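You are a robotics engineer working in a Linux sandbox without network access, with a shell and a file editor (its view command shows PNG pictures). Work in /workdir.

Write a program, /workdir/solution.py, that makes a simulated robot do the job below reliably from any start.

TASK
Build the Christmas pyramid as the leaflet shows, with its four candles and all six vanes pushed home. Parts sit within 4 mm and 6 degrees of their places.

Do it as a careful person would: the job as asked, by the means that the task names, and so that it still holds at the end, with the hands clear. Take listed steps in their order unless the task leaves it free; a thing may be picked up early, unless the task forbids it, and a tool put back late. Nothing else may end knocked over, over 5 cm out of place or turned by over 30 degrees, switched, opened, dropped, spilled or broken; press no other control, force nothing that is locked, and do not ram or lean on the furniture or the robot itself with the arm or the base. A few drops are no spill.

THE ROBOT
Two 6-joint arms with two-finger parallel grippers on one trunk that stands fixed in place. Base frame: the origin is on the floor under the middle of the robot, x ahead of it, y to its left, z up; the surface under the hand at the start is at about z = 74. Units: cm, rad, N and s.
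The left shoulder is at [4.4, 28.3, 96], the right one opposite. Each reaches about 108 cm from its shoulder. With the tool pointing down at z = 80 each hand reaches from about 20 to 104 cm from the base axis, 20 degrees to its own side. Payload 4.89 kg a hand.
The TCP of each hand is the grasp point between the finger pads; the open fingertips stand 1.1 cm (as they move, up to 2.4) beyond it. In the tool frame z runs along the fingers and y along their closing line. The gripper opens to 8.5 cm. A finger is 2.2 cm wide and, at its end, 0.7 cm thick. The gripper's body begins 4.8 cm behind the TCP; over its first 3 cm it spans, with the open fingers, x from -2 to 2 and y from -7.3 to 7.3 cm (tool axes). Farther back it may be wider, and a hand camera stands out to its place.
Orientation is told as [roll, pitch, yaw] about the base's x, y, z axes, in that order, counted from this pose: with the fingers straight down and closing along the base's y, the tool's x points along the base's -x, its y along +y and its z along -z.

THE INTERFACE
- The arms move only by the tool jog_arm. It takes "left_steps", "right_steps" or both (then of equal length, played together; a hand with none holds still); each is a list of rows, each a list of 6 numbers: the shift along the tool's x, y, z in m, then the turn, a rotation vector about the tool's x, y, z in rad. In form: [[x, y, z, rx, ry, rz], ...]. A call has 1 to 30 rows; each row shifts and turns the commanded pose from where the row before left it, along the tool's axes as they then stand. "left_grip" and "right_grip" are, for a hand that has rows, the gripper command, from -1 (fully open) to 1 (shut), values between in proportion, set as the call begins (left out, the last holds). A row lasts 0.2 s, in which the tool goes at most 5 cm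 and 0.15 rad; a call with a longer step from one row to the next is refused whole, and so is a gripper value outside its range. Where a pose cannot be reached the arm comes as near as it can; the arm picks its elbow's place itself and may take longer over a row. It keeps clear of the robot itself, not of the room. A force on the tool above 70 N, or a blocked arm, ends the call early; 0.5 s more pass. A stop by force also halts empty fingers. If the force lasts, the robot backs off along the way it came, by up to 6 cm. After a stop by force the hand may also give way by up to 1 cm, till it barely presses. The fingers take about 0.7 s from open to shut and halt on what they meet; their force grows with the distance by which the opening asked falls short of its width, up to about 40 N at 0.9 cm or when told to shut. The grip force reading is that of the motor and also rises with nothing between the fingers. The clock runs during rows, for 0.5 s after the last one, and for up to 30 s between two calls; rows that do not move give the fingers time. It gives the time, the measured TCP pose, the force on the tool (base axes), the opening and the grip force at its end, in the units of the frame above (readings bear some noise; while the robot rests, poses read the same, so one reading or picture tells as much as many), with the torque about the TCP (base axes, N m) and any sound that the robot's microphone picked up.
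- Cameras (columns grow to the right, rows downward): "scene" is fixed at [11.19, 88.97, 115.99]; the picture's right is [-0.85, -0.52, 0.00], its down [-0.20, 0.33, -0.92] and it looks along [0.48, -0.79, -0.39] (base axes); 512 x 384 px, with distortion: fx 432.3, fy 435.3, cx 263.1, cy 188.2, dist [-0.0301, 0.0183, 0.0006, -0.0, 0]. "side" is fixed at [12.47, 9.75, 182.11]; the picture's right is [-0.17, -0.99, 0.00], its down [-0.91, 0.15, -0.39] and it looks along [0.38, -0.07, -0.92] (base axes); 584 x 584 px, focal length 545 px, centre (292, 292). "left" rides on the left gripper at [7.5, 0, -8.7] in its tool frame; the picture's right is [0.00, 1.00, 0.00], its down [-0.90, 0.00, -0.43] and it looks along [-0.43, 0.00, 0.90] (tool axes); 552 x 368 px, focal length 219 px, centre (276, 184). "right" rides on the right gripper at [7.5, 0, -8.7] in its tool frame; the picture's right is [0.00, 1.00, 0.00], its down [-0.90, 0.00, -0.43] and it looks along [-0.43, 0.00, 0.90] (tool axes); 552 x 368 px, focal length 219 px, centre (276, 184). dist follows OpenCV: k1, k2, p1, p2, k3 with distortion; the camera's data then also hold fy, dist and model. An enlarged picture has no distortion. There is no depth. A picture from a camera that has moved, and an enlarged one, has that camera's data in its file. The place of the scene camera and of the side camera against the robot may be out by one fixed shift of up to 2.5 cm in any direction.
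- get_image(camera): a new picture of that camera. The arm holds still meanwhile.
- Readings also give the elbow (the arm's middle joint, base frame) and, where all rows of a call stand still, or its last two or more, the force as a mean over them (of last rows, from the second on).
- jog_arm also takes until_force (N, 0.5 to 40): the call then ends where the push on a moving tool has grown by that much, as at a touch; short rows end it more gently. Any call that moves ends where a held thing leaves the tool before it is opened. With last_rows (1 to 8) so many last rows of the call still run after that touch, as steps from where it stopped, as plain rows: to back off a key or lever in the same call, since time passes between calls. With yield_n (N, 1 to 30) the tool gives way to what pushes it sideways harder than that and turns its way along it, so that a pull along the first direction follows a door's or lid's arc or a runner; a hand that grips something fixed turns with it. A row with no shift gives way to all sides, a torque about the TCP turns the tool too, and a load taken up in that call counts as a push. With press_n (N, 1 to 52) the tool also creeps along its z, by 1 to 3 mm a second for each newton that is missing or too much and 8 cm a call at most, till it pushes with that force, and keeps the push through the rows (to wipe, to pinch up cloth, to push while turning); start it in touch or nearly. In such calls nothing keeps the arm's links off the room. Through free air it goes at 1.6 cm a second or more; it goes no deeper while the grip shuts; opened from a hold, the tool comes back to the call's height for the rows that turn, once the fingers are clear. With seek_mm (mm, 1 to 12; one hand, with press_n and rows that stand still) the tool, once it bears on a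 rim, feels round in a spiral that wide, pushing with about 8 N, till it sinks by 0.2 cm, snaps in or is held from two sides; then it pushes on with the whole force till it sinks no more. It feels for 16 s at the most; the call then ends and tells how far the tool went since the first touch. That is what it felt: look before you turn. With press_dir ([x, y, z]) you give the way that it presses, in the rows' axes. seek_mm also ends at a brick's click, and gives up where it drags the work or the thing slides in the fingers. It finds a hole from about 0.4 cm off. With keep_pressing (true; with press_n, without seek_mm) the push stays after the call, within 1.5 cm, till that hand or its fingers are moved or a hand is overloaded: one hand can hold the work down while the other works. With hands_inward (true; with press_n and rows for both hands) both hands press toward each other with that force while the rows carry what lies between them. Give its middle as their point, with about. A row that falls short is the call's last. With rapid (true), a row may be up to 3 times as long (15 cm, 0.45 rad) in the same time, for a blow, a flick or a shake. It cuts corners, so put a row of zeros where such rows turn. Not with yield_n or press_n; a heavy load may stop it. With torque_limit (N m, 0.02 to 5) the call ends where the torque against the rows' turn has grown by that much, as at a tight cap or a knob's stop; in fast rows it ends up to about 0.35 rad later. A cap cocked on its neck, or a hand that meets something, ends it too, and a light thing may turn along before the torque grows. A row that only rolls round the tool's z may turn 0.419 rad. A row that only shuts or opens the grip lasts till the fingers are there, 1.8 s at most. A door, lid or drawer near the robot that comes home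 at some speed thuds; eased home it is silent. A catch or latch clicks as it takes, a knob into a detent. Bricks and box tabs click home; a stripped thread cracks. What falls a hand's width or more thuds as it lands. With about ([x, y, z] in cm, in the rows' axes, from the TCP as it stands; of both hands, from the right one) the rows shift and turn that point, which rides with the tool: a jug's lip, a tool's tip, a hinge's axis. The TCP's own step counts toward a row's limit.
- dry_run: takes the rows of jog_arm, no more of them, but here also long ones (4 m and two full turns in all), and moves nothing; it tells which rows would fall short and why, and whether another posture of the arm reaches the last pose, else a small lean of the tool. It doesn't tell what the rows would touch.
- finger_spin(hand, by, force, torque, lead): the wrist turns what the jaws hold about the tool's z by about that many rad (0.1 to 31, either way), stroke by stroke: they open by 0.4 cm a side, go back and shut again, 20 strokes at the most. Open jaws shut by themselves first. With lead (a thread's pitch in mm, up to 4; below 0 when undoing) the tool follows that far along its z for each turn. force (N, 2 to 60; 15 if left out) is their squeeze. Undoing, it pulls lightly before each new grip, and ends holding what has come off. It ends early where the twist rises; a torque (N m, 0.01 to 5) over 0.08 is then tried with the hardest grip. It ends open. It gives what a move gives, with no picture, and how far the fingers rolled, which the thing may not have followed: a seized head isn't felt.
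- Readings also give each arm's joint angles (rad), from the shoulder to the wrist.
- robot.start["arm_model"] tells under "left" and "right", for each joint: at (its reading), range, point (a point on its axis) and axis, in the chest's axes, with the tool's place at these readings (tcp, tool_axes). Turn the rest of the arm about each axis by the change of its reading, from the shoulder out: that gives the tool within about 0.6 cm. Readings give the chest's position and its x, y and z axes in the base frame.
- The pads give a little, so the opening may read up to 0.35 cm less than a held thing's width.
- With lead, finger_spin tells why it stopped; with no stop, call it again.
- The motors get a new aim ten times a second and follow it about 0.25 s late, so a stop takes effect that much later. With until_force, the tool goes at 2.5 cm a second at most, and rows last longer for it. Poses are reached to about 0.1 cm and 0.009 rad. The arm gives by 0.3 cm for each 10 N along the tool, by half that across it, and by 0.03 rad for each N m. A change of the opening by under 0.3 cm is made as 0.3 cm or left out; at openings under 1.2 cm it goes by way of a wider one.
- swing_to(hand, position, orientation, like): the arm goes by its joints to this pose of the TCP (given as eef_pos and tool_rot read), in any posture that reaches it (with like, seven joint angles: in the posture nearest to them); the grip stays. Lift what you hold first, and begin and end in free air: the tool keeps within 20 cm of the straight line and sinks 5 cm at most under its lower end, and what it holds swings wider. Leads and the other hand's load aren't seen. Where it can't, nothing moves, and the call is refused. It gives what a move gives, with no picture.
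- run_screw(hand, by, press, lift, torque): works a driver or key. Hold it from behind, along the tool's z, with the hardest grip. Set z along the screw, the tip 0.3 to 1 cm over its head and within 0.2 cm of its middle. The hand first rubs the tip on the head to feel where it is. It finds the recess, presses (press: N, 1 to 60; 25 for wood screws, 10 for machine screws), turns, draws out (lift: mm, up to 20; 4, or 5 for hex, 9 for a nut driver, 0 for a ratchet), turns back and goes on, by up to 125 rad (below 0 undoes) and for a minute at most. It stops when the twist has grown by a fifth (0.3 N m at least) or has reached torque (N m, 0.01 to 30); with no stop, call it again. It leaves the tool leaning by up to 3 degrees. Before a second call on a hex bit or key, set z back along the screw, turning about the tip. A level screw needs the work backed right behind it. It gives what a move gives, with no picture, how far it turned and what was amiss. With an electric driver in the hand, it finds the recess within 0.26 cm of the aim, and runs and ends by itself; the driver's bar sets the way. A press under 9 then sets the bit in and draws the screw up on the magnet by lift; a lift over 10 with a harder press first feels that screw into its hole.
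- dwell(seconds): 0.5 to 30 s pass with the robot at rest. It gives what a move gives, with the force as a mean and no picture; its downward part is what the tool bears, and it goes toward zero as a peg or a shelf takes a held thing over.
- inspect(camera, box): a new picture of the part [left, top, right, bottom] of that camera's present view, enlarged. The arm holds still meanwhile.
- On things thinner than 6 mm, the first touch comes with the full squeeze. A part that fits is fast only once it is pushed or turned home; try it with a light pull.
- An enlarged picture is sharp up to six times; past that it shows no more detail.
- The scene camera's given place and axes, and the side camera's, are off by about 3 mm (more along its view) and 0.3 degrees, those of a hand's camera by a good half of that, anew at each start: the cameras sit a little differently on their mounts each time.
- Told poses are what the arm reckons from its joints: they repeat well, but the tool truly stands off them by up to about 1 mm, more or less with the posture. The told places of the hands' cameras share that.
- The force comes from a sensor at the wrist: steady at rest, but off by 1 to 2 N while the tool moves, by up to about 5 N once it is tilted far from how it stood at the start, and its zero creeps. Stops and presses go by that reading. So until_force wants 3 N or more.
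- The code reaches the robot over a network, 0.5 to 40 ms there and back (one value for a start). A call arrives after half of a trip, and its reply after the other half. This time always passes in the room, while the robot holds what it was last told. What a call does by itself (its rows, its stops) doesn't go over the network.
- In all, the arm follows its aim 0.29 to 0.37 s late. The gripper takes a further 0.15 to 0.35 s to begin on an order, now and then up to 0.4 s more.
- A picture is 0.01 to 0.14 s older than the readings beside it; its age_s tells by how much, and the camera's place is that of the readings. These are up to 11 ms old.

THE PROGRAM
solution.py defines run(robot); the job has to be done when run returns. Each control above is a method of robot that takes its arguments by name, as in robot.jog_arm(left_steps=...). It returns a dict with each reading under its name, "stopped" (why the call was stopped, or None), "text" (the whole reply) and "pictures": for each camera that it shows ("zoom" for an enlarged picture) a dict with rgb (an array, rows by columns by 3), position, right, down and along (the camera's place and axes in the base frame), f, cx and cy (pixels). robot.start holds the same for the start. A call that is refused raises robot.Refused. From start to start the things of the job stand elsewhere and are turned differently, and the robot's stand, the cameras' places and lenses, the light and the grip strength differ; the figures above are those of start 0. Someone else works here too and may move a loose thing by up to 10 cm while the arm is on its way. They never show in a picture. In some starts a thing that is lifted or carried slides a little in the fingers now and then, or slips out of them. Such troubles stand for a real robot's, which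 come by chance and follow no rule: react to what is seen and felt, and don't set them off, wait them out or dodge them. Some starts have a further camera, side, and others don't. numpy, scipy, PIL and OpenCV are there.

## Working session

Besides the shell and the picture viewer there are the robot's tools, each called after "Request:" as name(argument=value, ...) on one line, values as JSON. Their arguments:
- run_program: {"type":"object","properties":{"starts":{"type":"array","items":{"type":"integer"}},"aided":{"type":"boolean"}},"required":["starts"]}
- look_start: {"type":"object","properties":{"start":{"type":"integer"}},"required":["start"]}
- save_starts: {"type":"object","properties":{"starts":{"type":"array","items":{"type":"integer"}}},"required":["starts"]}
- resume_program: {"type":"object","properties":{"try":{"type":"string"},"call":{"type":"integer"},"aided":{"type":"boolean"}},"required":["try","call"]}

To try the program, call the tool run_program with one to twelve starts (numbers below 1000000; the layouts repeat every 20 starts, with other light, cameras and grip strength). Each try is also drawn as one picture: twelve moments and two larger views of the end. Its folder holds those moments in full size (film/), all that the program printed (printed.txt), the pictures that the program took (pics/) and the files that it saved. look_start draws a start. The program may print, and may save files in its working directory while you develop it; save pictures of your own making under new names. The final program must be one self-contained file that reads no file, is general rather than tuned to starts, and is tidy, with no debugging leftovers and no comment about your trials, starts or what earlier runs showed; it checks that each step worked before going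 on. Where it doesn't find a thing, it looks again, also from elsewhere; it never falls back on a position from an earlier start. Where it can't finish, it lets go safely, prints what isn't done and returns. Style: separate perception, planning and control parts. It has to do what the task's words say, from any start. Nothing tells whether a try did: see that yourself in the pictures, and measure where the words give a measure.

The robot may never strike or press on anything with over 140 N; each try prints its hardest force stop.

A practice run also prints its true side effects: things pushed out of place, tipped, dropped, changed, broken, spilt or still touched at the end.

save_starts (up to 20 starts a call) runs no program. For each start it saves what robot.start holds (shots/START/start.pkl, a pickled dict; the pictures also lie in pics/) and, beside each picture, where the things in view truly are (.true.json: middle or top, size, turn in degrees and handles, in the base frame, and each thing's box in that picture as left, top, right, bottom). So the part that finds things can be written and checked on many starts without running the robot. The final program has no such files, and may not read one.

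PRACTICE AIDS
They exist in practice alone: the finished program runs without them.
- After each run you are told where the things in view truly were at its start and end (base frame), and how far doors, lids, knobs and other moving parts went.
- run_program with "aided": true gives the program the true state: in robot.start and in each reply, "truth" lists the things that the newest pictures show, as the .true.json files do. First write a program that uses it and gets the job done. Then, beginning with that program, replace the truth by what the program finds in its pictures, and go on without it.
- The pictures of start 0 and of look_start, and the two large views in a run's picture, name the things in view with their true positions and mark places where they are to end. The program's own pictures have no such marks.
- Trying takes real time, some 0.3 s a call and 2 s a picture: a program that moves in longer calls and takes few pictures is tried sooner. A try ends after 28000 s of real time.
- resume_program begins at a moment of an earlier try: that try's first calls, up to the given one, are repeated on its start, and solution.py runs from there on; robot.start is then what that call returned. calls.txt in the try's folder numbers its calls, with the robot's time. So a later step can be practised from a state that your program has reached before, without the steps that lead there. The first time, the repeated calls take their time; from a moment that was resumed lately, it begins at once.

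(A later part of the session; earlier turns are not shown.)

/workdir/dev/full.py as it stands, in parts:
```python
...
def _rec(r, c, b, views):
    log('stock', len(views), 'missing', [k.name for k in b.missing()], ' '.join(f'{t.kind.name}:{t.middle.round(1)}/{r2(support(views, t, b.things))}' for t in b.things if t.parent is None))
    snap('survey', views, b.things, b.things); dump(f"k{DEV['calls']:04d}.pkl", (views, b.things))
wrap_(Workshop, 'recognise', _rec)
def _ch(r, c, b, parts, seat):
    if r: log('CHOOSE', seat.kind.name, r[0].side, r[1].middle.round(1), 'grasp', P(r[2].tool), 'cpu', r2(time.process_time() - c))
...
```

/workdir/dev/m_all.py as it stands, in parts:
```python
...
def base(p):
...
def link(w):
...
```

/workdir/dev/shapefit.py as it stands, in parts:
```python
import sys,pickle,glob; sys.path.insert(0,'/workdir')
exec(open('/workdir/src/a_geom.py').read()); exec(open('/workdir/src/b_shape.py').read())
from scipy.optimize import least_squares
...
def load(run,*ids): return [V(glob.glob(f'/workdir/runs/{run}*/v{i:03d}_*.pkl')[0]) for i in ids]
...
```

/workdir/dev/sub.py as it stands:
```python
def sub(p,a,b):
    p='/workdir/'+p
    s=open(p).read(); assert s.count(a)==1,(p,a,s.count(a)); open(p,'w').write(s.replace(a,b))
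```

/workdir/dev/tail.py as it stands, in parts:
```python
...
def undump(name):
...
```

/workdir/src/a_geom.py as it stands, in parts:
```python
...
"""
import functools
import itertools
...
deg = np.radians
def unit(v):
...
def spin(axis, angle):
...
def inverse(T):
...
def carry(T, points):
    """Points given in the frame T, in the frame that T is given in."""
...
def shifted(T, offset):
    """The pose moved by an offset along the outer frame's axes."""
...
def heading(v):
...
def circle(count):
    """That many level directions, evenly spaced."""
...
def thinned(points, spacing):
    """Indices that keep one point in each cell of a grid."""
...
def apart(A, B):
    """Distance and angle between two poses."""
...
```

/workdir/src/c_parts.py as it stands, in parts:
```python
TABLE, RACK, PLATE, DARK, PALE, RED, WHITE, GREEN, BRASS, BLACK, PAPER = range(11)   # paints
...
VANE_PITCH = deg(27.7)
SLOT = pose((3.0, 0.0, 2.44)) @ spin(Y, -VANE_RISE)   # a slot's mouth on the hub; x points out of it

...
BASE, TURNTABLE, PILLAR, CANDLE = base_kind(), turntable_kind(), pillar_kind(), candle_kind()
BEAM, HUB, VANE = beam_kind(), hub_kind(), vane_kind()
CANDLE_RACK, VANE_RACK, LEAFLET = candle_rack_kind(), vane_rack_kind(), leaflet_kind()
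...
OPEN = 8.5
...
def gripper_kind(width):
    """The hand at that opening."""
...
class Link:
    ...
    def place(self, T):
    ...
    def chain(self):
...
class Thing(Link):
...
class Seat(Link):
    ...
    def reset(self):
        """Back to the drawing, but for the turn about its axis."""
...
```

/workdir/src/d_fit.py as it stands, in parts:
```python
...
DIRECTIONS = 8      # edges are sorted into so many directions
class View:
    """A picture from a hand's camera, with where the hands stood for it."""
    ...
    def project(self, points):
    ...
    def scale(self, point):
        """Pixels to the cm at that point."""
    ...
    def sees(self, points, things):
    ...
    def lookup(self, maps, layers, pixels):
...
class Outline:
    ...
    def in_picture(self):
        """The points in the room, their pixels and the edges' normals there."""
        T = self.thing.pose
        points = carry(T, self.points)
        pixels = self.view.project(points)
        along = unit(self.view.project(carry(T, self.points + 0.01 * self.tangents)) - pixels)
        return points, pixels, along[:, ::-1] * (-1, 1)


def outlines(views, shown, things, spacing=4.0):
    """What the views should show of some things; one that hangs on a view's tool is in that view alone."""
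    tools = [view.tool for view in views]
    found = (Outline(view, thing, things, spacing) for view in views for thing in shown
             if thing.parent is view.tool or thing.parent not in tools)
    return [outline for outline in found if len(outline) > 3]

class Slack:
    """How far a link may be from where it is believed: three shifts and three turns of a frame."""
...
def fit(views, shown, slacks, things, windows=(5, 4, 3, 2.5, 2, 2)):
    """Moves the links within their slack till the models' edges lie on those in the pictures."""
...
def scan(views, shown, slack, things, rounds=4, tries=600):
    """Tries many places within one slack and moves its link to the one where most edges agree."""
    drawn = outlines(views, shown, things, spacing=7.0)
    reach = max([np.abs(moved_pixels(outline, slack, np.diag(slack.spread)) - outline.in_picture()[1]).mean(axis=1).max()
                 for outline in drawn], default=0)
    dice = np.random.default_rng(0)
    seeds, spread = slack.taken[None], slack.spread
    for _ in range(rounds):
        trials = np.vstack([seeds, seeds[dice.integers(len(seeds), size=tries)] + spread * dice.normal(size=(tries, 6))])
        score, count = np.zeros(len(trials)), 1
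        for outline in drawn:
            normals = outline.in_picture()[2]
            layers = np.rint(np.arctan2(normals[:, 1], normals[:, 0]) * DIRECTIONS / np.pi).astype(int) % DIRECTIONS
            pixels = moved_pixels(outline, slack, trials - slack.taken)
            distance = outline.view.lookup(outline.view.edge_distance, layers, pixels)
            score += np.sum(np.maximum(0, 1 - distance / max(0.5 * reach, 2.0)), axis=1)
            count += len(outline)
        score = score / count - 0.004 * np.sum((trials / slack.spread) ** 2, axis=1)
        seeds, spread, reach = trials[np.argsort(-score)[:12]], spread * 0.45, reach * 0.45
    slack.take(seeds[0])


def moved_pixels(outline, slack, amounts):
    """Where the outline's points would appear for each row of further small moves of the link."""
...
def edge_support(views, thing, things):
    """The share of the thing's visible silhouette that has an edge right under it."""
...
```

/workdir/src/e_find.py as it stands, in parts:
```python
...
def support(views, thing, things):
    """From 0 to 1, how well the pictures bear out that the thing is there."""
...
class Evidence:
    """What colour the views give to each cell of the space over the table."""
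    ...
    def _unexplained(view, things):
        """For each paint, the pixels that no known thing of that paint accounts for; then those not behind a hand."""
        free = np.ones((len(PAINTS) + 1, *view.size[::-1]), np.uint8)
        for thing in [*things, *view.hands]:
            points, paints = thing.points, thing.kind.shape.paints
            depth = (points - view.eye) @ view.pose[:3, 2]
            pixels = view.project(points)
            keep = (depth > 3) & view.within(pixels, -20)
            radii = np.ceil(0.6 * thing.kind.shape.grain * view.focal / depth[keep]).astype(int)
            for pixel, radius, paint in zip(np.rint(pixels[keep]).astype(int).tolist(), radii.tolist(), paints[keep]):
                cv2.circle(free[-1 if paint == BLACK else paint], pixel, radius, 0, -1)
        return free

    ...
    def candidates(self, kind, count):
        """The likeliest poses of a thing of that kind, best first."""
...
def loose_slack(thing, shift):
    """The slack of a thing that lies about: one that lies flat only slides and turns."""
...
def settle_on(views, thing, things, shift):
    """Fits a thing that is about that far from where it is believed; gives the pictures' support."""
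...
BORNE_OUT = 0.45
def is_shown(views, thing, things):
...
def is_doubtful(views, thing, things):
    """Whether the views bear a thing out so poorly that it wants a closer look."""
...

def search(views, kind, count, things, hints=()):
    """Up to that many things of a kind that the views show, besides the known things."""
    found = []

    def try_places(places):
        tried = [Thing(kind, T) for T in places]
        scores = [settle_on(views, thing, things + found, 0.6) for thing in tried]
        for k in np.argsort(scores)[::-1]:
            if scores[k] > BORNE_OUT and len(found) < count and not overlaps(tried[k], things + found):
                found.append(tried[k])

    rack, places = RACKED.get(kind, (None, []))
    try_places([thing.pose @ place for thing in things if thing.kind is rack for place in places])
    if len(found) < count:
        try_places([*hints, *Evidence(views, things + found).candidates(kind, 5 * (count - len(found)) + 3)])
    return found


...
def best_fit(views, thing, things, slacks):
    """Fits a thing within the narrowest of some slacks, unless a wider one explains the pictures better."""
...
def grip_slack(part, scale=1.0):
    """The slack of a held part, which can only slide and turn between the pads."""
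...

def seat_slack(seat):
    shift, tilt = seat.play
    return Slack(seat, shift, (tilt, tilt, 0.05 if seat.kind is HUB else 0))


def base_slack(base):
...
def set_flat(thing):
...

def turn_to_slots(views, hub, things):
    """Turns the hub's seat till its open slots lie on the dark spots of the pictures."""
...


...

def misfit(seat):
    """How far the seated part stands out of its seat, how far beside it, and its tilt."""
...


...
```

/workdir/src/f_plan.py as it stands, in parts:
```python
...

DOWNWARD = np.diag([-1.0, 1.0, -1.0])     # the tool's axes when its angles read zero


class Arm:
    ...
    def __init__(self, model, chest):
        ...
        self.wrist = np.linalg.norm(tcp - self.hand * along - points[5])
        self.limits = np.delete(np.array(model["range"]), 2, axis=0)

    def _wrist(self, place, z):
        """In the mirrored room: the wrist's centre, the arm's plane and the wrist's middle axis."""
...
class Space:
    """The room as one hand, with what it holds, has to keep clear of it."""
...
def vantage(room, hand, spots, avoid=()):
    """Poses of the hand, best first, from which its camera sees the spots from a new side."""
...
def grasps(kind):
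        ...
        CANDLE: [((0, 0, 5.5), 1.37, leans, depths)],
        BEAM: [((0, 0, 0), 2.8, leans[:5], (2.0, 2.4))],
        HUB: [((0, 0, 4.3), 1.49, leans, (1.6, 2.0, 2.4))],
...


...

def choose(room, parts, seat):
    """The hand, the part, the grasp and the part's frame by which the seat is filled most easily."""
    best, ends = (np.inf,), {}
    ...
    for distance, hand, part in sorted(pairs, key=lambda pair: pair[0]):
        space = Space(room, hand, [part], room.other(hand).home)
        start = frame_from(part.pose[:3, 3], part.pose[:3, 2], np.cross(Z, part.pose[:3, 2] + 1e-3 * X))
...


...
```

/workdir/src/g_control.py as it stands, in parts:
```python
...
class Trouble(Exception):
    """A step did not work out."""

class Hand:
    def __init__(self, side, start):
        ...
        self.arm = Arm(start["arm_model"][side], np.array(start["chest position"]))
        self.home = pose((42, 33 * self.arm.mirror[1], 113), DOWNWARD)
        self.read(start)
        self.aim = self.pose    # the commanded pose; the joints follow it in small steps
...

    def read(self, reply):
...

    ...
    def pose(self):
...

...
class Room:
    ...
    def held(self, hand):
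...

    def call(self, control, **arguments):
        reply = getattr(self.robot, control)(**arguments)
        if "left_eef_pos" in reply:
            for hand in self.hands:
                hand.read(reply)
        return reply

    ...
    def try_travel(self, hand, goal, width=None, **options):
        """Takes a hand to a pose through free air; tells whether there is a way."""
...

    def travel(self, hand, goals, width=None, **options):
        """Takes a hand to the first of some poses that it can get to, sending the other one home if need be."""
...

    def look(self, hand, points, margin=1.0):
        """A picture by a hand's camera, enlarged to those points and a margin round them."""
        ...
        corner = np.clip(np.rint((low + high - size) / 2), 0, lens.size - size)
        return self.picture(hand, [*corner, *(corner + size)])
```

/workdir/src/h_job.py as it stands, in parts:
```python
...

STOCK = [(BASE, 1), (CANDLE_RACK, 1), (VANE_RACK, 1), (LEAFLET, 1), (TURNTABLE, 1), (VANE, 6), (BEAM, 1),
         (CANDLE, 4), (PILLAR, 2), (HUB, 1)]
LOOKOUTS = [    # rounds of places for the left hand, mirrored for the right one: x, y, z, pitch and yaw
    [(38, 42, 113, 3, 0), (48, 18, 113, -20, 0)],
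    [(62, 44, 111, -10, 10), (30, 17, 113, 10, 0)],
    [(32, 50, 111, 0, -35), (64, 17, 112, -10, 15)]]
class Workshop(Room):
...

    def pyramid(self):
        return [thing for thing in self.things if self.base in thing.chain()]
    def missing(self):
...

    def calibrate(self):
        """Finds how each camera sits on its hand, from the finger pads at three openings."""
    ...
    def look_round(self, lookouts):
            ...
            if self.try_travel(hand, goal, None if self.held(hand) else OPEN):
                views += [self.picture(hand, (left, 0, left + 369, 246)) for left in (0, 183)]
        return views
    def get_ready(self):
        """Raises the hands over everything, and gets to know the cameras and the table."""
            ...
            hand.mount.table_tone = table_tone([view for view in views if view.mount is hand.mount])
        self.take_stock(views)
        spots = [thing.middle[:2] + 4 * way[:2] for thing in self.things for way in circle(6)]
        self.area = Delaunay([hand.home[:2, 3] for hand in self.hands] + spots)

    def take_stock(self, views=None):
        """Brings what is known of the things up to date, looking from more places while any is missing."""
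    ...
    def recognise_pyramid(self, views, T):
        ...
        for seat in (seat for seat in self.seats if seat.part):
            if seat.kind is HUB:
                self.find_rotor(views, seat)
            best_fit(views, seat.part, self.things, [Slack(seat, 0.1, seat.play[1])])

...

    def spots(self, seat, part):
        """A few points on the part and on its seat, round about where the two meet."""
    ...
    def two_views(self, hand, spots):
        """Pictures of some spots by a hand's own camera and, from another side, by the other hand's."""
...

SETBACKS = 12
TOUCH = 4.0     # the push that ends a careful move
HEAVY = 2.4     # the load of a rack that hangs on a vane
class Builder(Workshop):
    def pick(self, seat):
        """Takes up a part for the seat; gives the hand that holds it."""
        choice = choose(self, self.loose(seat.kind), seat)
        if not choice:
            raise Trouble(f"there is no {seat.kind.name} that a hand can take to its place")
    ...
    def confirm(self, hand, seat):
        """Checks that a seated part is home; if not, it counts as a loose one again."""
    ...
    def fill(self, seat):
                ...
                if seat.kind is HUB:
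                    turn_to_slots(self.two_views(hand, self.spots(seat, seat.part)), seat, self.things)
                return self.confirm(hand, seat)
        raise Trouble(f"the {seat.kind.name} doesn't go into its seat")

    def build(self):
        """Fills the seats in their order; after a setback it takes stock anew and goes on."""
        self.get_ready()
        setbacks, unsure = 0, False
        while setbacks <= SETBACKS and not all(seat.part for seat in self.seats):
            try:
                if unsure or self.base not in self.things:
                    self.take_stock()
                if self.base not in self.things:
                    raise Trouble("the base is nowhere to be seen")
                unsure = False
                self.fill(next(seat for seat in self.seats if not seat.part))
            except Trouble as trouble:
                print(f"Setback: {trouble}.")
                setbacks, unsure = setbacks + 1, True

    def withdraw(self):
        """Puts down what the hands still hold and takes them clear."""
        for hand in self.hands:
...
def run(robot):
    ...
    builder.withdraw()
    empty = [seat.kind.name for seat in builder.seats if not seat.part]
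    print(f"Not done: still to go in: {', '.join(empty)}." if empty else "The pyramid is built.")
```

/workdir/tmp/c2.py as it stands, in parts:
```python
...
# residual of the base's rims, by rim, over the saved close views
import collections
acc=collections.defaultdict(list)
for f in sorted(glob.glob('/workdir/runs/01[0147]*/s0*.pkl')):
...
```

```bash
cd /workdir; python - <<'E'
exec(open('dev/sub.py').read())
def cut(p,a,b,new):
    p='/workdir/'+p; s=open(p).read(); i=s.index(a); j=s.index(b,i) if b else len(s); open(p,'w').write(s[:i]+new+s[j:])
sub('src/c_parts.py','SLOT = pose((3.0, 0.0, 2.44))','SLOT = pose((2.985, 0.0, 2.49))')
p='src/d_fit.py'
sub(p,'''        return points, pixels, along[:, ::-1] * (-1, 1)
''','''        return points, pixels, along[:, ::-1] * (-1, 1)

    def nearness(self, tolerance, pixels=None):
        """How many of the points have a like edge within that many pixels, the nearer ones counting more."""
        _, own, normals = self.in_picture()
        layers = np.rint(np.arctan2(normals[:, 1], normals[:, 0]) * DIRECTIONS / np.pi).astype(int) % DIRECTIONS
        distance = self.view.lookup(self.view.edge_distance, layers, own if pixels is None else pixels)
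        return np.sum(np.maximum(0, 1 - distance / max(tolerance, 2.0)), axis=-1)
''')
cut(p,'''        score, count = np.zeros(len(trials)), 1''','''        seeds, spread, reach = trials''','''        near = sum(outline.nearness(0.5 * reach, moved_pixels(outline, slack, trials - slack.taken)) for outline in drawn)
        score = near / (1 + sum(map(len, drawn))) - 0.004 * np.sum((trials / slack.spread) ** 2, axis=1)
''')
p='src/e_find.py'
cut(p,'def turn_to_slots','def misfit','''def slot_contrast(views, hub, things):
    """How much darker than the wood beside them the hub's open slots look, summed over slots and views."""
    spots = [(0, y, z) for y in (-0.6, 0.6, -0.36, 0, 0.36) for z in (-0.2, 0.05)]
    total = 0.0
    for view, twin in itertools.product(views, HUB.twins):
        mouth = hub.pose @ twin @ SLOT
        if unit(view.eye - mouth[:3, 3]) @ mouth[:3, 0] > 0.3:
            points = carry(mouth, spots)
            seen = view.sees(points, [thing for thing in things if thing is not hub]).reshape(5, 2).all(axis=1)
            light = view.lookup(view.lab[None, ..., 0], 0, view.project(points)).reshape(5, 2).mean(axis=1) + 2
            if seen[2:].all() and seen[:2].any():
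                total += max(0.0, 1 - light[2:].mean() / light[:2][seen[:2]].min()) * seen[:2].mean()
    return total


def turn_rotor(views, seat, things, span):
    """Turns the hub's seat by up to so many degrees, till its vanes and its open slots fit the pictures."""
    vanes = [thing for thing in things if thing.kind is VANE and seat in thing.chain()]
    rotor = [thing for thing in things if seat in thing.chain()]

    def merit(angle, tolerance):
        seat.offset = start @ spin(Z, deg(angle))
        total = slot_contrast(views, seat.part, things) - 0.025 * min(abs(angle), 10)
        for vane in vanes:
            drawn = outlines(views, [vane], rotor, spacing=7.0)
            near = sum(outline.nearness(tolerance * outline.view.scale(vane.middle)) for outline in drawn)
            total += near / (sum(map(len, drawn)) + 15)
        return total

    start = seat.offset
    coarse = max(np.arange(-span, span + 1, 3.0), key=lambda angle: merit(angle, 0.45))
    fine = max(coarse + np.arange(-2.0, 2.5), key=lambda angle: merit(angle, 0.3))
    seat.offset = start @ spin(Z, deg(fine))


def measure_seat(views, seat, base, things, part):
    """Fits the things that make up a seat, and a part in or near it, to the own and the other hand's view."""
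    hosts, slacks = [host.part for host in seat.hosts], [seat_slack(host) for host in seat.hosts]
    if seat.kind is not VANE:
        hosts, slacks = [base, *hosts], [base_slack(base), *slacks]
    sway = Slack(views[1].tool, 0.1, 0.002)
    scan(views[:1], hosts, slacks[0], things)
    scan(views[1:], hosts, sway, things)
    for slack in slacks[1:]:
        scan(views, [slack.link.part], slack, things)
    if seat.kind is VANE:
        fit(views, hosts, [*slacks, sway], things, (8, 6, 4))
        turn_rotor(views, seat.parent, things, 30)
        slacks = [seat_slack(seat.parent, 0.03)]
    loose = Slack(part, 0.15, 0.04) if part.parent is seat else grip_slack(part)
    scan(views, [part], loose, things)
    fit(views, hosts + [part], [*slacks, sway, loose], things, (8, 6, 4, 3, 2.5, 2, 2, 2))
    return edge_support(views, hosts[0], things), edge_support(views, part, things)


''')
sub(p,'''def seat_slack(seat):
    shift, tilt = seat.play
    return Slack(seat, shift, (tilt, tilt, 0.05 if seat.kind is HUB else 0))''','''def seat_slack(seat, twist=0.0):
    shift, tilt = seat.play
    return Slack(seat, shift, (tilt, tilt, twist))''')
p='src/f_plan.py'
sub(p,'''        self.limits = np.delete(np.array(model["range"]), 2, axis=0)
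''','''        self.limits = np.delete(np.array(model["range"]), 2, axis=0)
        self.limits[2, 1] = min(self.limits[2, 1], TIGHTEST_ELBOW)
''')
sub(p,'''angles read zero
''','''angles read zero
TIGHTEST_ELBOW = 2.77                     # beyond this the arm meets itself
''')
sub(p,'''        BEAM: [((0, 0, 0), 2.8, leans[:5], (2.0, 2.4))],''','''        BEAM: [((x, 0, z), 2.8, some, (2.1, 2.4)) for x in (0, 3, -3)
               for z, some in ((0, leans[:3]), (0.2, leans[3:5]), (0.4, leans[5:7]))],''')
sub(p,'''def choose(room, parts, seat):
    """The hand, the part, the grasp and the part's frame by which the seat is filled most easily."""''','''def choose(room, parts, seat, park):
    """The hand, part, grasp and part's frame by which the seat is filled most easily, with the other hand parked."""''')
sub(p,"space = Space(room, hand, [part], room.other(hand).home)","space = Space(room, hand, [part], room.other(hand).parks[park])")
p='src/g_control.py'
sub(p,'''        self.home = pose((42, 33 * self.arm.mirror[1], 113), DOWNWARD)
''','''        self.parks = [pose(place * self.arm.mirror, DOWNWARD) for place in PARKS]
        self.home = self.parks[0]
''')
sub(p,'''class Hand:''','''PARKS = [(42, 33, 113), (66, 48, 115), (44, 56, 120)]     # where the left hand is out of the way


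class Hand:''')
sub(p,'''        reply = getattr(self.robot, control)(**arguments)
''','''        try:
            reply = getattr(self.robot, control)(**arguments)
        except self.robot.Refused as refusal:
            raise Trouble(f"the robot refused a call ({refusal})") from refusal
''')
cut(p,'    def travel(self','    def look(self','''    def park(self, hand, spot):
        """Moves a hand to a parking spot; tells whether that has changed anything."""
        return apart(hand.pose, spot)[0] > 2 and self.try_travel(hand, spot)

    def travel(self, hand, goals, width=None, **options):
        """Takes a hand to the first of some poses that it can get to, parking the hands to make way if need be."""
        def reaches(goal):
            return self.try_travel(hand, goal, width, **options)

        other = self.other(hand)
        for goal in goals:
            if reaches(goal) or (self.park(other, other.home) and reaches(goal)):
                return goal
        for spots in zip(hand.parks, other.parks):
            for mover in (other, hand, other):
                if self.park(mover, spots[mover is other]):
                    for goal in filter(reaches, goals):
                        return goal
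        raise Trouble(f"the {hand.side} hand finds no free way")

    def picture(self, hand, box, past_loads=False):
        """Part of a hand camera's view; where it is to show what lies past the held things, they count as hands."""
        picture = self.call("inspect", camera=hand.side, box=[int(edge) for edge in box])["pictures"]["zoom"]
        hands = [Thing(gripper_kind(each.opening), each.pose) for each in self.hands]
        loads = [Thing(load.kind, load.pose) for load in self.loads() if past_loads]
        return View(picture, hand.pose, hand.mount, hands + loads)

''')
sub(p,'''    def call(self''','''    def loads(self):
        return [self.held(hand) for hand in self.hands if self.held(hand)]

    def call(self''')
sub(p,"def look(self, hand, points, margin=1.0):","def look(self, hand, points, margin=1.0, past_loads=False):")
sub(p,"return self.picture(hand, [*corner, *(corner + size)])","return self.picture(hand, [*corner, *(corner + size)], past_loads)")
p='src/h_job.py'
sub(p,"self.picture(hand, (left, 0, left + 369, 246))","self.picture(hand, (left, 0, left + 369, 246), past_loads=True)")
cut(p,'    def pyramid(self):','    def calibrate','''    def standing(self):
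        return [thing for thing in self.things if thing not in self.loads()]

    def empty_seats(self):
        return [seat for seat in self.seats if not seat.part]

''')
sub(p,'''        self.take_stock(views)
        spots''','''        self.take_stock(views)
        if self.base not in self.things:
            raise Trouble("the base is nowhere to be seen")
        spots''')
cut(p,'    def take_stock(self','    def spots(self','''    def take_stock(self, views):
        """Brings what is known of the things up to date, looking from more places while any is missing or in doubt."""
        for lookouts in [[], *LOOKOUTS[1:]]:
            views += self.look_round(lookouts)
            complete = self.recognise(views)
            doubtful = [thing for thing in self.standing() if is_doubtful(views, thing, self.standing())]
            if doubtful:
                views += [view for thing in doubtful[:4] for view in self.look_closer(thing)]
                complete = self.recognise(views)
            gone = [seat for seat in self.seats if seat.part and is_absent(views, seat.part, self.standing())]
            for seat in gone:
                self.things.remove(seat.part)
                seat.part = None
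            if self.recognise(views) if gone else complete:
                return

    def look_closer(self, thing):
        """A view of a thing from close by, if a free hand can get one."""
        spots = thing.points[thinned(thing.points, 0.4 * thing.kind.radius)]
        for hand in sorted(self.hands, key=lambda hand: np.linalg.norm(hand.home[:3, 3] - thing.middle)):
            if not self.held(hand) and any(self.try_travel(hand, T, OPEN) for T in vantage(self, hand, spots)[:4]):
                view = self.look(hand, thing.points, 3.0, past_loads=True)
                self.park(hand, hand.home)
                return [view]
        return []

    def recognise(self, views):
        """Finds the things in the views, first where they were; tells whether all are accounted for."""
        complete = self.recognise_pyramid(views)
        for kind, count in STOCK:
            known = self.standing()
            moved = [thing for thing in self.loose(kind) if not is_still_there(views, thing, known)]
            self.things = [thing for thing in self.things if thing not in moved]
            wanted = count - sum(thing.kind is kind for thing in self.things)
            found = search(views, kind, wanted, self.standing()) if wanted else []
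            self.things += found or (moved if kind.flat else [])
            complete &= len(found) == wanted
        return complete

    def recognise_pyramid(self, views):
        """Finds the base and fits the parts on it anew; tells whether the views bear the base out."""
        things = list({self.base, *self.standing()})
        if self.base not in self.things or not is_still_there(views, self.base, things):
            if not find_base(views, self.base, things):
                return False
            self.things += [self.base] * (self.base not in self.things)
        set_flat(self.base)
        for seat in self.seats:
            seat.reset()
            if seat.part:
                best_fit(views, seat.part, things, [seat_slack(seat)])
                if seat.kind is HUB:
                    turn_rotor(views, seat, things, 180 if any(each.part for each in self.seats[-6:]) else 30)
        return True

''')
sub(p,'''STOCK = [(BASE, 1), (CANDLE_RACK''','''STOCK = [(CANDLE_RACK''')
sub(p,'''        choice = choose(self, self.loose(seat.kind), seat)
        if not choice:''','''        choice = next(filter(None, (choose(self, self.loose(seat.kind), seat, park) for park in range(len(PARKS)))), None)
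        if not choice:''')
sub(p,"turn_to_slots(self.two_views(hand, self.spots(seat, seat.part)), seat, self.things)\n                return self.confirm(hand, seat)","pass\n                return self.confirm(hand, seat)")
sub(p,'''                if seat.kind is HUB:
                    pass
''','')
cut(p,'    def build(self):','    def withdraw','''    def build(self):
        """Fills the seats in their order. After a setback, and at the end, it takes stock anew."""
        setbacks = collections.Counter()
        while max(setbacks.values(), default=0) < SETBACKS:
            try:
                if self.area is None:
                    self.get_ready()
                else:
                    self.take_stock(self.look_round(LOOKOUTS[0]))
                if not self.empty_seats():
                    return
                while self.empty_seats():
                    self.fill(self.empty_seats()[0])
            except Trouble as trouble:
                print(f"Setback: {trouble}.")
            setbacks[len(self.empty_seats())] += 1

''')
sub(p,"SETBACKS = 12\n","SETBACKS = 8    # at any one stage of the job\n")
sub(p,"[seat.kind.name for seat in builder.seats if not seat.part]","[seat.kind.name for seat in builder.empty_seats()]")
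sub('src/a_geom.py','import functools','import collections\nimport functools')
p='src/e_find.py'
sub(p,'''def search(views, kind, count, things, hints=()):''','''def is_absent(views, thing, things):
    return is_shown(views, thing, things) and support(views, thing, things) < 0.2


def is_still_there(views, thing, things):
    """Fits a thing anew about its known place; one that the views don't show is taken to have stayed."""
    if not is_shown(views, thing, things):
        return True
    known = thing.offset
    if best_fit(views, thing, things, [loose_slack(thing, 0.3)]) > BORNE_OUT:
        return True
    thing.offset = known
    return False


def find_base(views, base, things):
    """Looks for the base, with what stands on it, all over the table; tells whether it was found."""
    best = (BORNE_OUT, base.offset)
    known, others = base.pose, [thing for thing in things if base not in thing.chain()]
    for T in Evidence(views, others).candidates(BASE, 10):
        base.place(min((T @ twin for twin in BASE.twins), key=lambda T: apart(T, known)[1]))
        best = max(best, (settle_on(views, base, things, 0.6), base.offset), key=lambda item: item[0])
    base.offset = best[1]
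    return best[0] > BORNE_OUT


def search(views, kind, count, things):''')
sub(p,"try_places([*hints, *Evidence(views, things + found).candidates(kind, 5 * (count - len(found)) + 3)])","try_places(Evidence(views, things + found).candidates(kind, 5 * (count - len(found)) + 3))")
sub(p,'''                cv2.circle(free[-1 if paint == BLACK else paint], pixel, radius, 0, -1)''','''                cv2.circle(free[-1 if thing in view.hands else paint], pixel, radius, 0, -1)''')
sub('dev/full.py',"'missing', [k.name for k in b.missing()],","'complete' if r else 'INCOMPLETE',")
sub('dev/full.py',"def _ch(r, c, b, parts, seat):","def _ch(r, c, b, parts, seat, park):")
E
cat > tmp/q.py <<'E'
exec(open('/workdir/dev/t.py').read())
rng=np.random.default_rng(0)
fs=[f for d in ('025_start2','025_start3','024_start0') for f in sorted(glob.glob(f'runs/{d}/s0*.pkl'))]
for f in fs:
    views,things,seat,part,c=undump(f)
    if seat.kind is not VANE or (hash(f)%2 and 'start2' not in f): continue
    hub=seat.parent; base=[t for t in things if t.kind is BASE][0]; H=hub.offset; tool=views[1].tool.offset; po=part.offset; res=[]; t0=time.time()
    for d in (0,rng.uniform(5,25)*rng.choice([-1,1])):
        hub.offset=H@spin(Z,deg(d)); hub.reset(); views[1].tool.offset=shifted(tool,rng.normal(size=3)*.1); part.offset=po
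        s=measure_seat(views,seat,base,things,part)
        res.append(f'{np.degrees(heading((inverse(H)@hub.offset)[:3,0])):5.1f}/{s[0]:.2f}')
    if 'start2' in f or max(abs(float(r.split('/')[0])) for r in res)>1.2: print(f[9:],'S' if part.parent is seat else '-',*res,round(time.time()-t0,1))
E
python tmp/q.py
```

```text
start2/s0422.pkl -  -0.0/0.99   0.0/0.99 0.9
start2/s0433.pkl -  -6.0/0.99  -5.9/0.99 0.9
start2/s0437.pkl -  -0.0/0.99  -0.0/0.98 0.8
start2/s0440.pkl -  -8.4/0.99  -8.4/0.99 0.9
start2/s0525.pkl -   0.0/0.99  -0.1/0.99 0.8
start2/s0528.pkl -  -0.0/0.99  -0.0/0.99 0.9
start2/s0547.pkl S  -2.8/0.98  -2.9/0.97 1.2
start2/s0567.pkl -   0.1/0.98  -0.2/0.99 1.0
start2/s0579.pkl -  -0.0/0.98   0.0/0.99 1.1
start2/s0600.pkl S   2.0/0.96   1.9/0.96 1.5
start2/s0621.pkl -  -0.0/0.97  -0.0/0.96 1.3
start2/s0642.pkl S   0.0/0.97  -0.0/0.97 1.8
start2/s0686.pkl -  -0.1/0.96  -0.2/0.96 1.8
start2/s0709.pkl S  -0.1/0.96  -0.1/0.96 2.2
start2/s0729.pkl - -17.7/0.95  43.6/0.91 1.8
start2/s0732.pkl - -12.8/0.96 -13.1/0.96 1.9
start2/s0735.pkl - -19.2/0.95 -19.3/0.94 2.2
start2/s0770.pkl -  -0.0/0.99  -0.0/0.97 2.2
start2/s0791.pkl S   1.4/0.98   1.4/0.98 2.6
start2/s0811.pkl -  -0.2/0.96   0.3/0.98 2.4
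start2/s0830.pkl S   0.2/0.96   0.2/0.96 3.1
```

```bash
cd /workdir; ls; ls runs | tail -20; wc -l src/*; cat mk.sh build.sh
```

```text
build.sh
dev
mk.sh
pics
runs
shots
solution.py
src
start0
tmp
013_start0
014_start0
015_start0
016_start0
017_start0
018_start0
019_start0
020_start0
020_start1
021_start1
022_start0
022_start1
023_start0
023_start1
024_start0
024_start1
025_start2
025_start3
025_start4
025_start5
  122 src/a_geom.py
  143 src/b_shape.py
  268 src/c_parts.py
  205 src/d_fit.py
  361 src/e_find.py
  352 src/f_plan.py
  172 src/g_control.py
  367 src/h_job.py
 1990 total
#!/bin/bash
cd /workdir; cat src/[a-z]_*.py dev/tail.py $(for e in "$@"; do echo dev/$e.py; done) > solution.py; python -c "import ast;ast.parse(open('solution.py').read())"
#!/bin/bash
cd /workdir; cat src/[a-z]_*.py > ${1:-solution.py}
```

```bash
cd /workdir; cat src/h_job.py
```

```text
# ======================================================================================
# Control: keeping track of the things
# ======================================================================================

STOCK = [(CANDLE_RACK, 1), (VANE_RACK, 1), (LEAFLET, 1), (TURNTABLE, 1), (VANE, 6), (BEAM, 1),
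         (CANDLE, 4), (PILLAR, 2), (HUB, 1)]
LOOKOUTS = [    # rounds of places for the left hand, mirrored for the right one: x, y, z, pitch and yaw
    [(38, 42, 113, 3, 0), (48, 18, 113, -20, 0)],
    [(62, 44, 111, -10, 10), (30, 17, 113, 10, 0)],
    [(32, 50, 111, 0, -35), (64, 17, 112, -10, 15)]]


class Workshop(Room):
    """The room with the pyramid in it, and the ways to find out how things stand."""

    def __init__(self, robot):
        super().__init__(robot)
        self.base = Thing(BASE, np.eye(4))
        self.seats = leaflet(self.base)
        self.area = None    # the part of the table over which things have been seen

    def loose(self, kind):
        return [thing for thing in self.things if thing.kind is kind and thing.parent is None]

    def standing(self):
        return [thing for thing in self.things if thing not in self.loads()]

    def empty_seats(self):
        return [seat for seat in self.seats if not seat.part]

    def calibrate(self):
        """Finds how each camera sits on its hand, from the finger pads at three openings."""
        views, pads = {hand: [] for hand in self.hands}, {hand: [] for hand in self.hands}
        for width in (1.5, 5.0, OPEN):
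            self.play({hand: [hand.aim] for hand in self.hands}, {hand: width for hand in self.hands})
            for hand in self.hands:
                view = self.picture(hand, (156, 180, 396, 340))
                view.hands = []
                views[hand].append(view)
                pads[hand].append(Thing(pads_kind(hand.width), np.eye(4), view.tool))
        for hand in self.hands:
            slack = Slack(hand.mount, 0.17, 0.002)
            scan(views[hand], pads[hand], slack, [], tries=1500)
            fit(views[hand], pads[hand], [slack], [])

    def look_round(self, lookouts):
        views = []
        for (x, y, z, pitch, yaw), hand in itertools.product(lookouts, self.hands):
            side = hand.arm.mirror[1]
            goal = pose((x, y * side, z), turn(Z * deg(yaw) * side) @ turn(Y * deg(pitch)) @ DOWNWARD)
            if self.try_travel(hand, goal, None if self.held(hand) else OPEN):
                views += [self.picture(hand, (left, 0, left + 369, 246), past_loads=True) for left in (0, 183)]
        return views

    def get_ready(self):
        """Raises the hands over everything, and gets to know the cameras and the table."""
        self.play({hand: stretch(hand.arm, hand.aim, shifted(hand.aim, Z * (hand.home - hand.aim)[2, 3]), EMPTY_STEP)
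                   for hand in self.hands})
        views = self.look_round(LOOKOUTS[0])
        self.calibrate()
        for hand in self.hands:
            hand.mount.table_tone = table_tone([view for view in views if view.mount is hand.mount])
        self.take_stock(views)
        if self.base not in self.things:
            raise Trouble("the base is nowhere to be seen")
        spots = [thing.middle[:2] + 4 * way[:2] for thing in self.things for way in circle(6)]
        self.area = Delaunay([hand.home[:2, 3] for hand in self.hands] + spots)

    def take_stock(self, views):
        """Brings what is known of the things up to date, looking from more places while any is missing or in doubt."""
        for lookouts in [[], *LOOKOUTS[1:]]:
            views += self.look_round(lookouts)
            complete = self.recognise(views)
            doubtful = [thing for thing in self.standing() if is_doubtful(views, thing, self.standing())]
            if doubtful:
                views += [view for thing in doubtful[:4] for view in self.look_closer(thing)]
                complete = self.recognise(views)
            gone = [seat for seat in self.seats if seat.part and is_absent(views, seat.part, self.standing())]
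            for seat in gone:
                self.things.remove(seat.part)
                seat.part = None
            if self.recognise(views) if gone else complete:
                return

    def look_closer(self, thing):
        """A view of a thing from close by, if a free hand can get one."""
        spots = thing.points[thinned(thing.points, 0.4 * thing.kind.radius)]
        for hand in sorted(self.hands, key=lambda hand: np.linalg.norm(hand.home[:3, 3] - thing.middle)):
            if not self.held(hand) and any(self.try_travel(hand, T, OPEN) for T in vantage(self, hand, spots)[:4]):
                view = self.look(hand, thing.points, 3.0, past_loads=True)
                self.park(hand, hand.home)
                return [view]
        return []

    def recognise(self, views):
        """Finds the things in the views, first where they were; tells whether all are accounted for."""
        complete = self.recognise_pyramid(views)
        for kind, count in STOCK:
            known = self.standing()
            moved = [thing for thing in self.loose(kind) if not is_still_there(views, thing, known)]
            self.things = [thing for thing in self.things if thing not in moved]
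            wanted = count - sum(thing.kind is kind for thing in self.things)
            found = search(views, kind, wanted, self.standing()) if wanted else []
            self.things += found or (moved if kind.flat else [])
            complete &= len(found) == wanted
        return complete

    def recognise_pyramid(self, views):
        """Finds the base and fits the parts on it anew; tells whether the views bear the base out."""
        things = list({self.base, *self.standing()})
        if self.base not in self.things or not is_still_there(views, self.base, things):
            if not find_base(views, self.base, things):
                return False
            self.things += [self.base] * (self.base not in self.things)
        set_flat(self.base)
        for seat in self.seats:
            seat.reset()
            if seat.part:
                best_fit(views, seat.part, things, [seat_slack(seat)])
                if seat.kind is HUB:
                    turn_rotor(views, seat, things, 180 if any(each.part for each in self.seats[-6:]) else 30)
        return True

    def spots(self, seat, part):
        """A few points on the part and on its seat, round about where the two meet."""
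        reach = {TURNTABLE: 9.5, BEAM: 9.0, HUB: 4.5}.get(seat.kind, 3.2)
        end = carry(part.pose, -TANG * X if seat.kind is VANE else np.zeros(3))
        hosts = np.vstack([thing.points for thing in [host.part for host in seat.hosts] or [self.base]])
        near = [points[np.linalg.norm(points - centre, axis=1) < reach]
                for points, centre in ((part.points, end), (hosts, seat.mouth))]
        return np.vstack([points[thinned(points, 0.4 * reach)] for points in near])

    def two_views(self, hand, spots):
        """Pictures of some spots by a hand's own camera and, from another side, by the other hand's."""
        helper, eye = self.other(hand), (hand.pose @ hand.mount.offset)[:3, 3]
        if not any(self.try_travel(helper, T, None if T is helper.pose else OPEN)
                   for T in vantage(self, helper, spots, [eye])[:8]):
            raise Trouble("the other hand finds no place to look from")
        return [self.look(hand, spots), self.look(helper, spots)]

    def measure(self, hand, seat, part):
        """Measures a part against its seat; tells whether the pictures show the part."""
        views = self.two_views(hand, self.spots(seat, part))
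        set_flat(self.base)
        for host in seat.hosts:
            host.reset()
        seat_borne, part_borne = measure_seat(views, seat, self.base, self.things, part)
        if seat_borne < BORNE_OUT:
            raise Trouble(f"the seat of the {seat.kind.name} is not where it was")
        return part_borne > BORNE_OUT


# ======================================================================================
# Control: the job
# ======================================================================================

SETBACKS = 8    # at any one stage of the job
TOUCH = 4.0     # the push that ends a careful move
HEAVY = 2.4     # the load of a rack that hangs on a vane


class Builder(Workshop):
    def pick(self, seat):
        """Takes up a part for the seat; gives the hand that holds it."""
        choice = next(filter(None, (choose(self, self.loose(seat.kind), seat, park) for park in range(len(PARKS)))), None)
        if not choice:
            raise Trouble(f"there is no {seat.kind.name} that a hand can take to its place")
        hand, part, grasp, frame = choice
        part.place(frame)
        over = frame @ grasp.tool @ pose((0, 0, -grasp.standoff))
        self.travel(hand, [over @ pose(aside) for aside in ((0, 7, -5), (0, -7, -5), (-6, 0, -4), (0, 0, -4))],
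                    grasp.opening)
        views = [self.look(hand, part.points, 2.5)]
        if locate(views, part, self.things) > BORNE_OUT:
            self.travel(hand, [self.grasp_pose(part, frame, grasp) @ pose((0, 0, -grasp.standoff))])
            views.append(self.look(hand, part.points, 1.5))
        if locate(views, part, self.things) < BORNE_OUT or support(views[-1:], part, self.things) < BORNE_OUT:
            raise Trouble(f"the {part.kind.name} is not where it was")
        goal = self.grasp_pose(part, frame, grasp)
        over = goal @ pose((0, 0, -grasp.standoff))
        self.slide(hand, over @ pose((0, 0, 0.5)))
        met = self.slide(hand, goal, 0.5, until_force=2 * TOUCH)
        unloaded = self.steady_force(hand)
        if not met:
            self.grip(hand, 0)
        if met or abs(hand.width - grasp.width + 0.05) > 0.3:
            self.grip(hand, max(hand.width, grasp.opening))
            self.slide(hand, over)
            raise Trouble(f"the fingers missed the {part.kind.name}")
        lift = way_out(part, seat)
        part.parent, part.offset, part.grasp = hand.link, inverse(grasp.tool), grasp
        self.draw_out(hand, lift, unloaded)
        return hand

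    def draw_out(self, hand, way, unloaded):
        """Frees the gripped part. A slanting pull is kept flatter than its slot, which holds the light rack down."""
        def comes_free(offset):
            self.slide(hand, shifted(start, offset), 0.15 if slanting else 0.6)
            return not slanting or (unloaded - self.steady_force(hand))[2] < HEAVY

        start, slanting = hand.aim, unit(way)[2] < 0.7
        for sag in deg([4.2, 7.0, 10.0]):
            pull = turn(sag * np.cross(Z, unit(way))) @ way
            if all(map(comes_free, [0.45 * pull, pull, pull + Z] if slanting else [pull])):
                return
            self.slide(hand, shifted(start, 0.1 * Z), 0.3, until_force=2 * TOUCH)
        raise Trouble(f"the {self.let_go(hand).kind.name} doesn't come free")

    @staticmethod
    def grasp_pose(part, frame, grasp):
        """The tool's pose for a grasp that was planned with the part at another frame."""
        if part.kind.round or part.kind is HUB:
            part.place(frame_from(part.pose[:3, 3], part.pose[:3, 2], frame[:3, 1]))
        return part.pose @ grasp.tool

    def offer(self, hand, seat):
        """Brings the held part before its seat and measures the two; gives the way round that it is to sit."""
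        part = self.held(hand)
        twin = self.way_round(hand, seat)
        lift = 5 * Z + 2 * seat.outward
        self.travel(hand, [shifted(T, share * lift) for share in (1, 0.4) for T in self.hovers(hand, seat, twin)])
        view = self.look(hand, np.vstack([part.points, self.base.points]))
        in_hand = best_fit([view], part, self.things, [grip_slack(part, scale) for scale in (1, 3, 7)])
        set_flat(self.base)
        if locate([view], self.base, self.things) < BORNE_OUT:
            raise Trouble("the base is not where it was")
        if in_hand < BORNE_OUT:
            raise Trouble(f"the {part.kind.name} doesn't sit well in the fingers")
        twin = self.way_round(hand, seat)
        for _ in range(3):
            self.travel(hand, self.hovers(hand, seat, twin), until_force=2 * TOUCH)
            if not self.measure(hand, seat, part):
                break
            gaps = np.array([apart(T, hand.pose) for T in self.hovers(hand, seat, twin)])
            if np.any(np.all(gaps < (0.8, deg(5)), axis=1)):
                return twin
        raise Trouble(f"the {part.kind.name} can't be lined up with its seat")

    def way_round(self, hand, seat):
        part = self.held(hand)
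        part.grasp = Grasp(part.kind, inverse(part.offset), part.grasp.width)
        frame = best_end(Space(self, hand, other_pose=self.other(hand).home), seat, part.grasp)[1]
        if frame is None:
            self.lay_down(hand)
            raise Trouble(f"the {part.kind.name} needs another grip")
        return inverse(seat.pose) @ frame

    def tool_at(self, hand, seat, twin, out):
        """The hand's pose with its part that far out of the seat; the beam's hole first follows the shaft."""
        offset = out * seat.outward
        if seat.kind is BEAM:
            top = carry(seat.hosts[0].pose, SHAFT_TOP * Z) - seat.pose[:3, 3]
            offset += np.clip(out - LOWER_PEG - 0.7, 0, 1) * (top - (top @ seat.outward) * seat.outward)
        return shifted(seat.pose @ twin @ inverse(self.held(hand).offset), offset)

    def hovers(self, hand, seat, twin):
        T = self.tool_at(hand, seat, twin, seat.depth + HOVER)
        across = unit(T[:3, 1] * (1, 1, 0))
        return [shifted(T, side * seat.aside * across) for side in ((1, -1) if seat.aside else (1,))]

    def insert(self, hand, seat, twin, nudge):
        """Feeds the held part into its seat till it bears on the bottom; if it catches, draws it out again."""
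        def feed(out, step):
            aside = nudge * np.clip(out - seat.depth + 1.6, 0, 1)
            return self.slide(hand, self.tool_at(hand, seat, twin, out) @ pose(aside), step, until_force=limit)

        def push():
            return (self.steady_force(hand) - unloaded) @ seat.outward

        def stands_out():
            return (self.held(hand).pose - seat.pose)[:3, 3] @ seat.outward

        limit, snag = (TOUCH, 1.2) if seat.kind is VANE else (2 * TOUCH, 3.0)
        stations = [seat.depth - 0.45, seat.depth - 0.9, 0.45]
        if seat.kind is BEAM:
            stations[2:2] = [LOWER_PEG + 1.7, LOWER_PEG + 0.5, LOWER_PEG - 0.6]
        if feed(seat.depth + HOVER, 0.5) or feed(seat.depth + 0.4, 0.4):
            raise Trouble(f"something is in the way of the {seat.kind.name}")
        unloaded = self.steady_force(hand)
        if not any(feed(out, 0.2) or push() > snag for out in stations):
            for out in np.arange(0.07, -0.8, -0.13):
                self.slide(hand, self.tool_at(hand, seat, twin, out), 0.25)
                if push() > seat.press:
                    break
            return True
        for _ in range(0 if seat.kind is VANE else 2):
            self.feel_in(hand, -seat.outward, 2 * TOUCH)
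            if stands_out() < 0.25:
                return True
        self.slide(hand, shifted(hand.aim, (seat.depth + HOVER - stands_out()) * seat.outward), 0.5)
        return False

    def let_go(self, hand):
        part = self.held(hand)
        part.hang_on(None)
        self.grip(hand, part.grasp.width + 1.2)
        self.slide(hand, hand.pose @ pose((0, 0, -part.grasp.standoff)), 1.0)
        return part

    def lay_down(self, hand):
        """Sets what a hand holds on a free spot of the table."""
        over = [shifted(T, 3 * Z) for T in itertools.islice(resting_poses(self, hand, self.area), 6)]
        self.slide(hand, shifted(self.travel(hand, over), -3.6 * Z), 0.25, until_force=TOUCH)
        self.let_go(hand)

    def confirm(self, hand, seat):
        """Checks that a seated part is home; if not, it counts as a loose one again."""
        part = seat.part
        if self.measure(hand, seat, part) and is_home(seat):
            seat.take(part)
            return
        part.hang_on(None)
        seat.part = None
        raise Trouble(f"the {part.kind.name} is not home")

    def fill(self, seat):
        hand = next((hand for hand in self.hands if self.held(hand)), None)
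        if hand and self.held(hand).kind is not seat.kind:
            self.lay_down(hand)
            raise Trouble(f"the {seat.kind.name} has to go in first")
        hand = hand or self.pick(seat)
        for nudge in NUDGES[seat.kind is VANE]:
            if self.insert(hand, seat, self.offer(hand, seat), np.array(nudge)):
                seat.take(self.let_go(hand))
                return self.confirm(hand, seat)
        raise Trouble(f"the {seat.kind.name} doesn't go into its seat")

    def build(self):
        """Fills the seats in their order. After a setback, and at the end, it takes stock anew."""
        setbacks = collections.Counter()
        while max(setbacks.values(), default=0) < SETBACKS:
            try:
                if self.area is None:
                    self.get_ready()
                else:
                    self.take_stock(self.look_round(LOOKOUTS[0]))
                if not self.empty_seats():
                    return
                while self.empty_seats():
                    self.fill(self.empty_seats()[0])
            except Trouble as trouble:
                print(f"Setback: {trouble}.")
            setbacks[len(self.empty_seats())] += 1

    def withdraw(self):
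        """Puts down what the hands still hold and takes them clear."""
        for hand in self.hands:
            try:
                if self.held(hand):
                    self.lay_down(hand)
                self.travel(hand, [hand.home, shifted(hand.pose, 12 * Z)])
            except Trouble as trouble:
                print(f"Not done: {trouble}.")


NUDGES = {False: [(0, 0, 0), (0, 0, 0), (0.1, 0, 0), (-0.1, 0, 0), (0, 0.1, 0), (0, -0.1, 0)],
          True: [(0, 0, 0), (0, 0, 0), (0, 0, -0.1), (0, 0, 0.1), (0, 0.1, 0), (0, -0.1, 0)]}


def run(robot):
    builder = Builder(robot)
    builder.build()
    builder.withdraw()
    empty = [seat.kind.name for seat in builder.empty_seats()]
    print(f"Not done: still to go in: {', '.join(empty)}." if empty else "The pyramid is built.")
```

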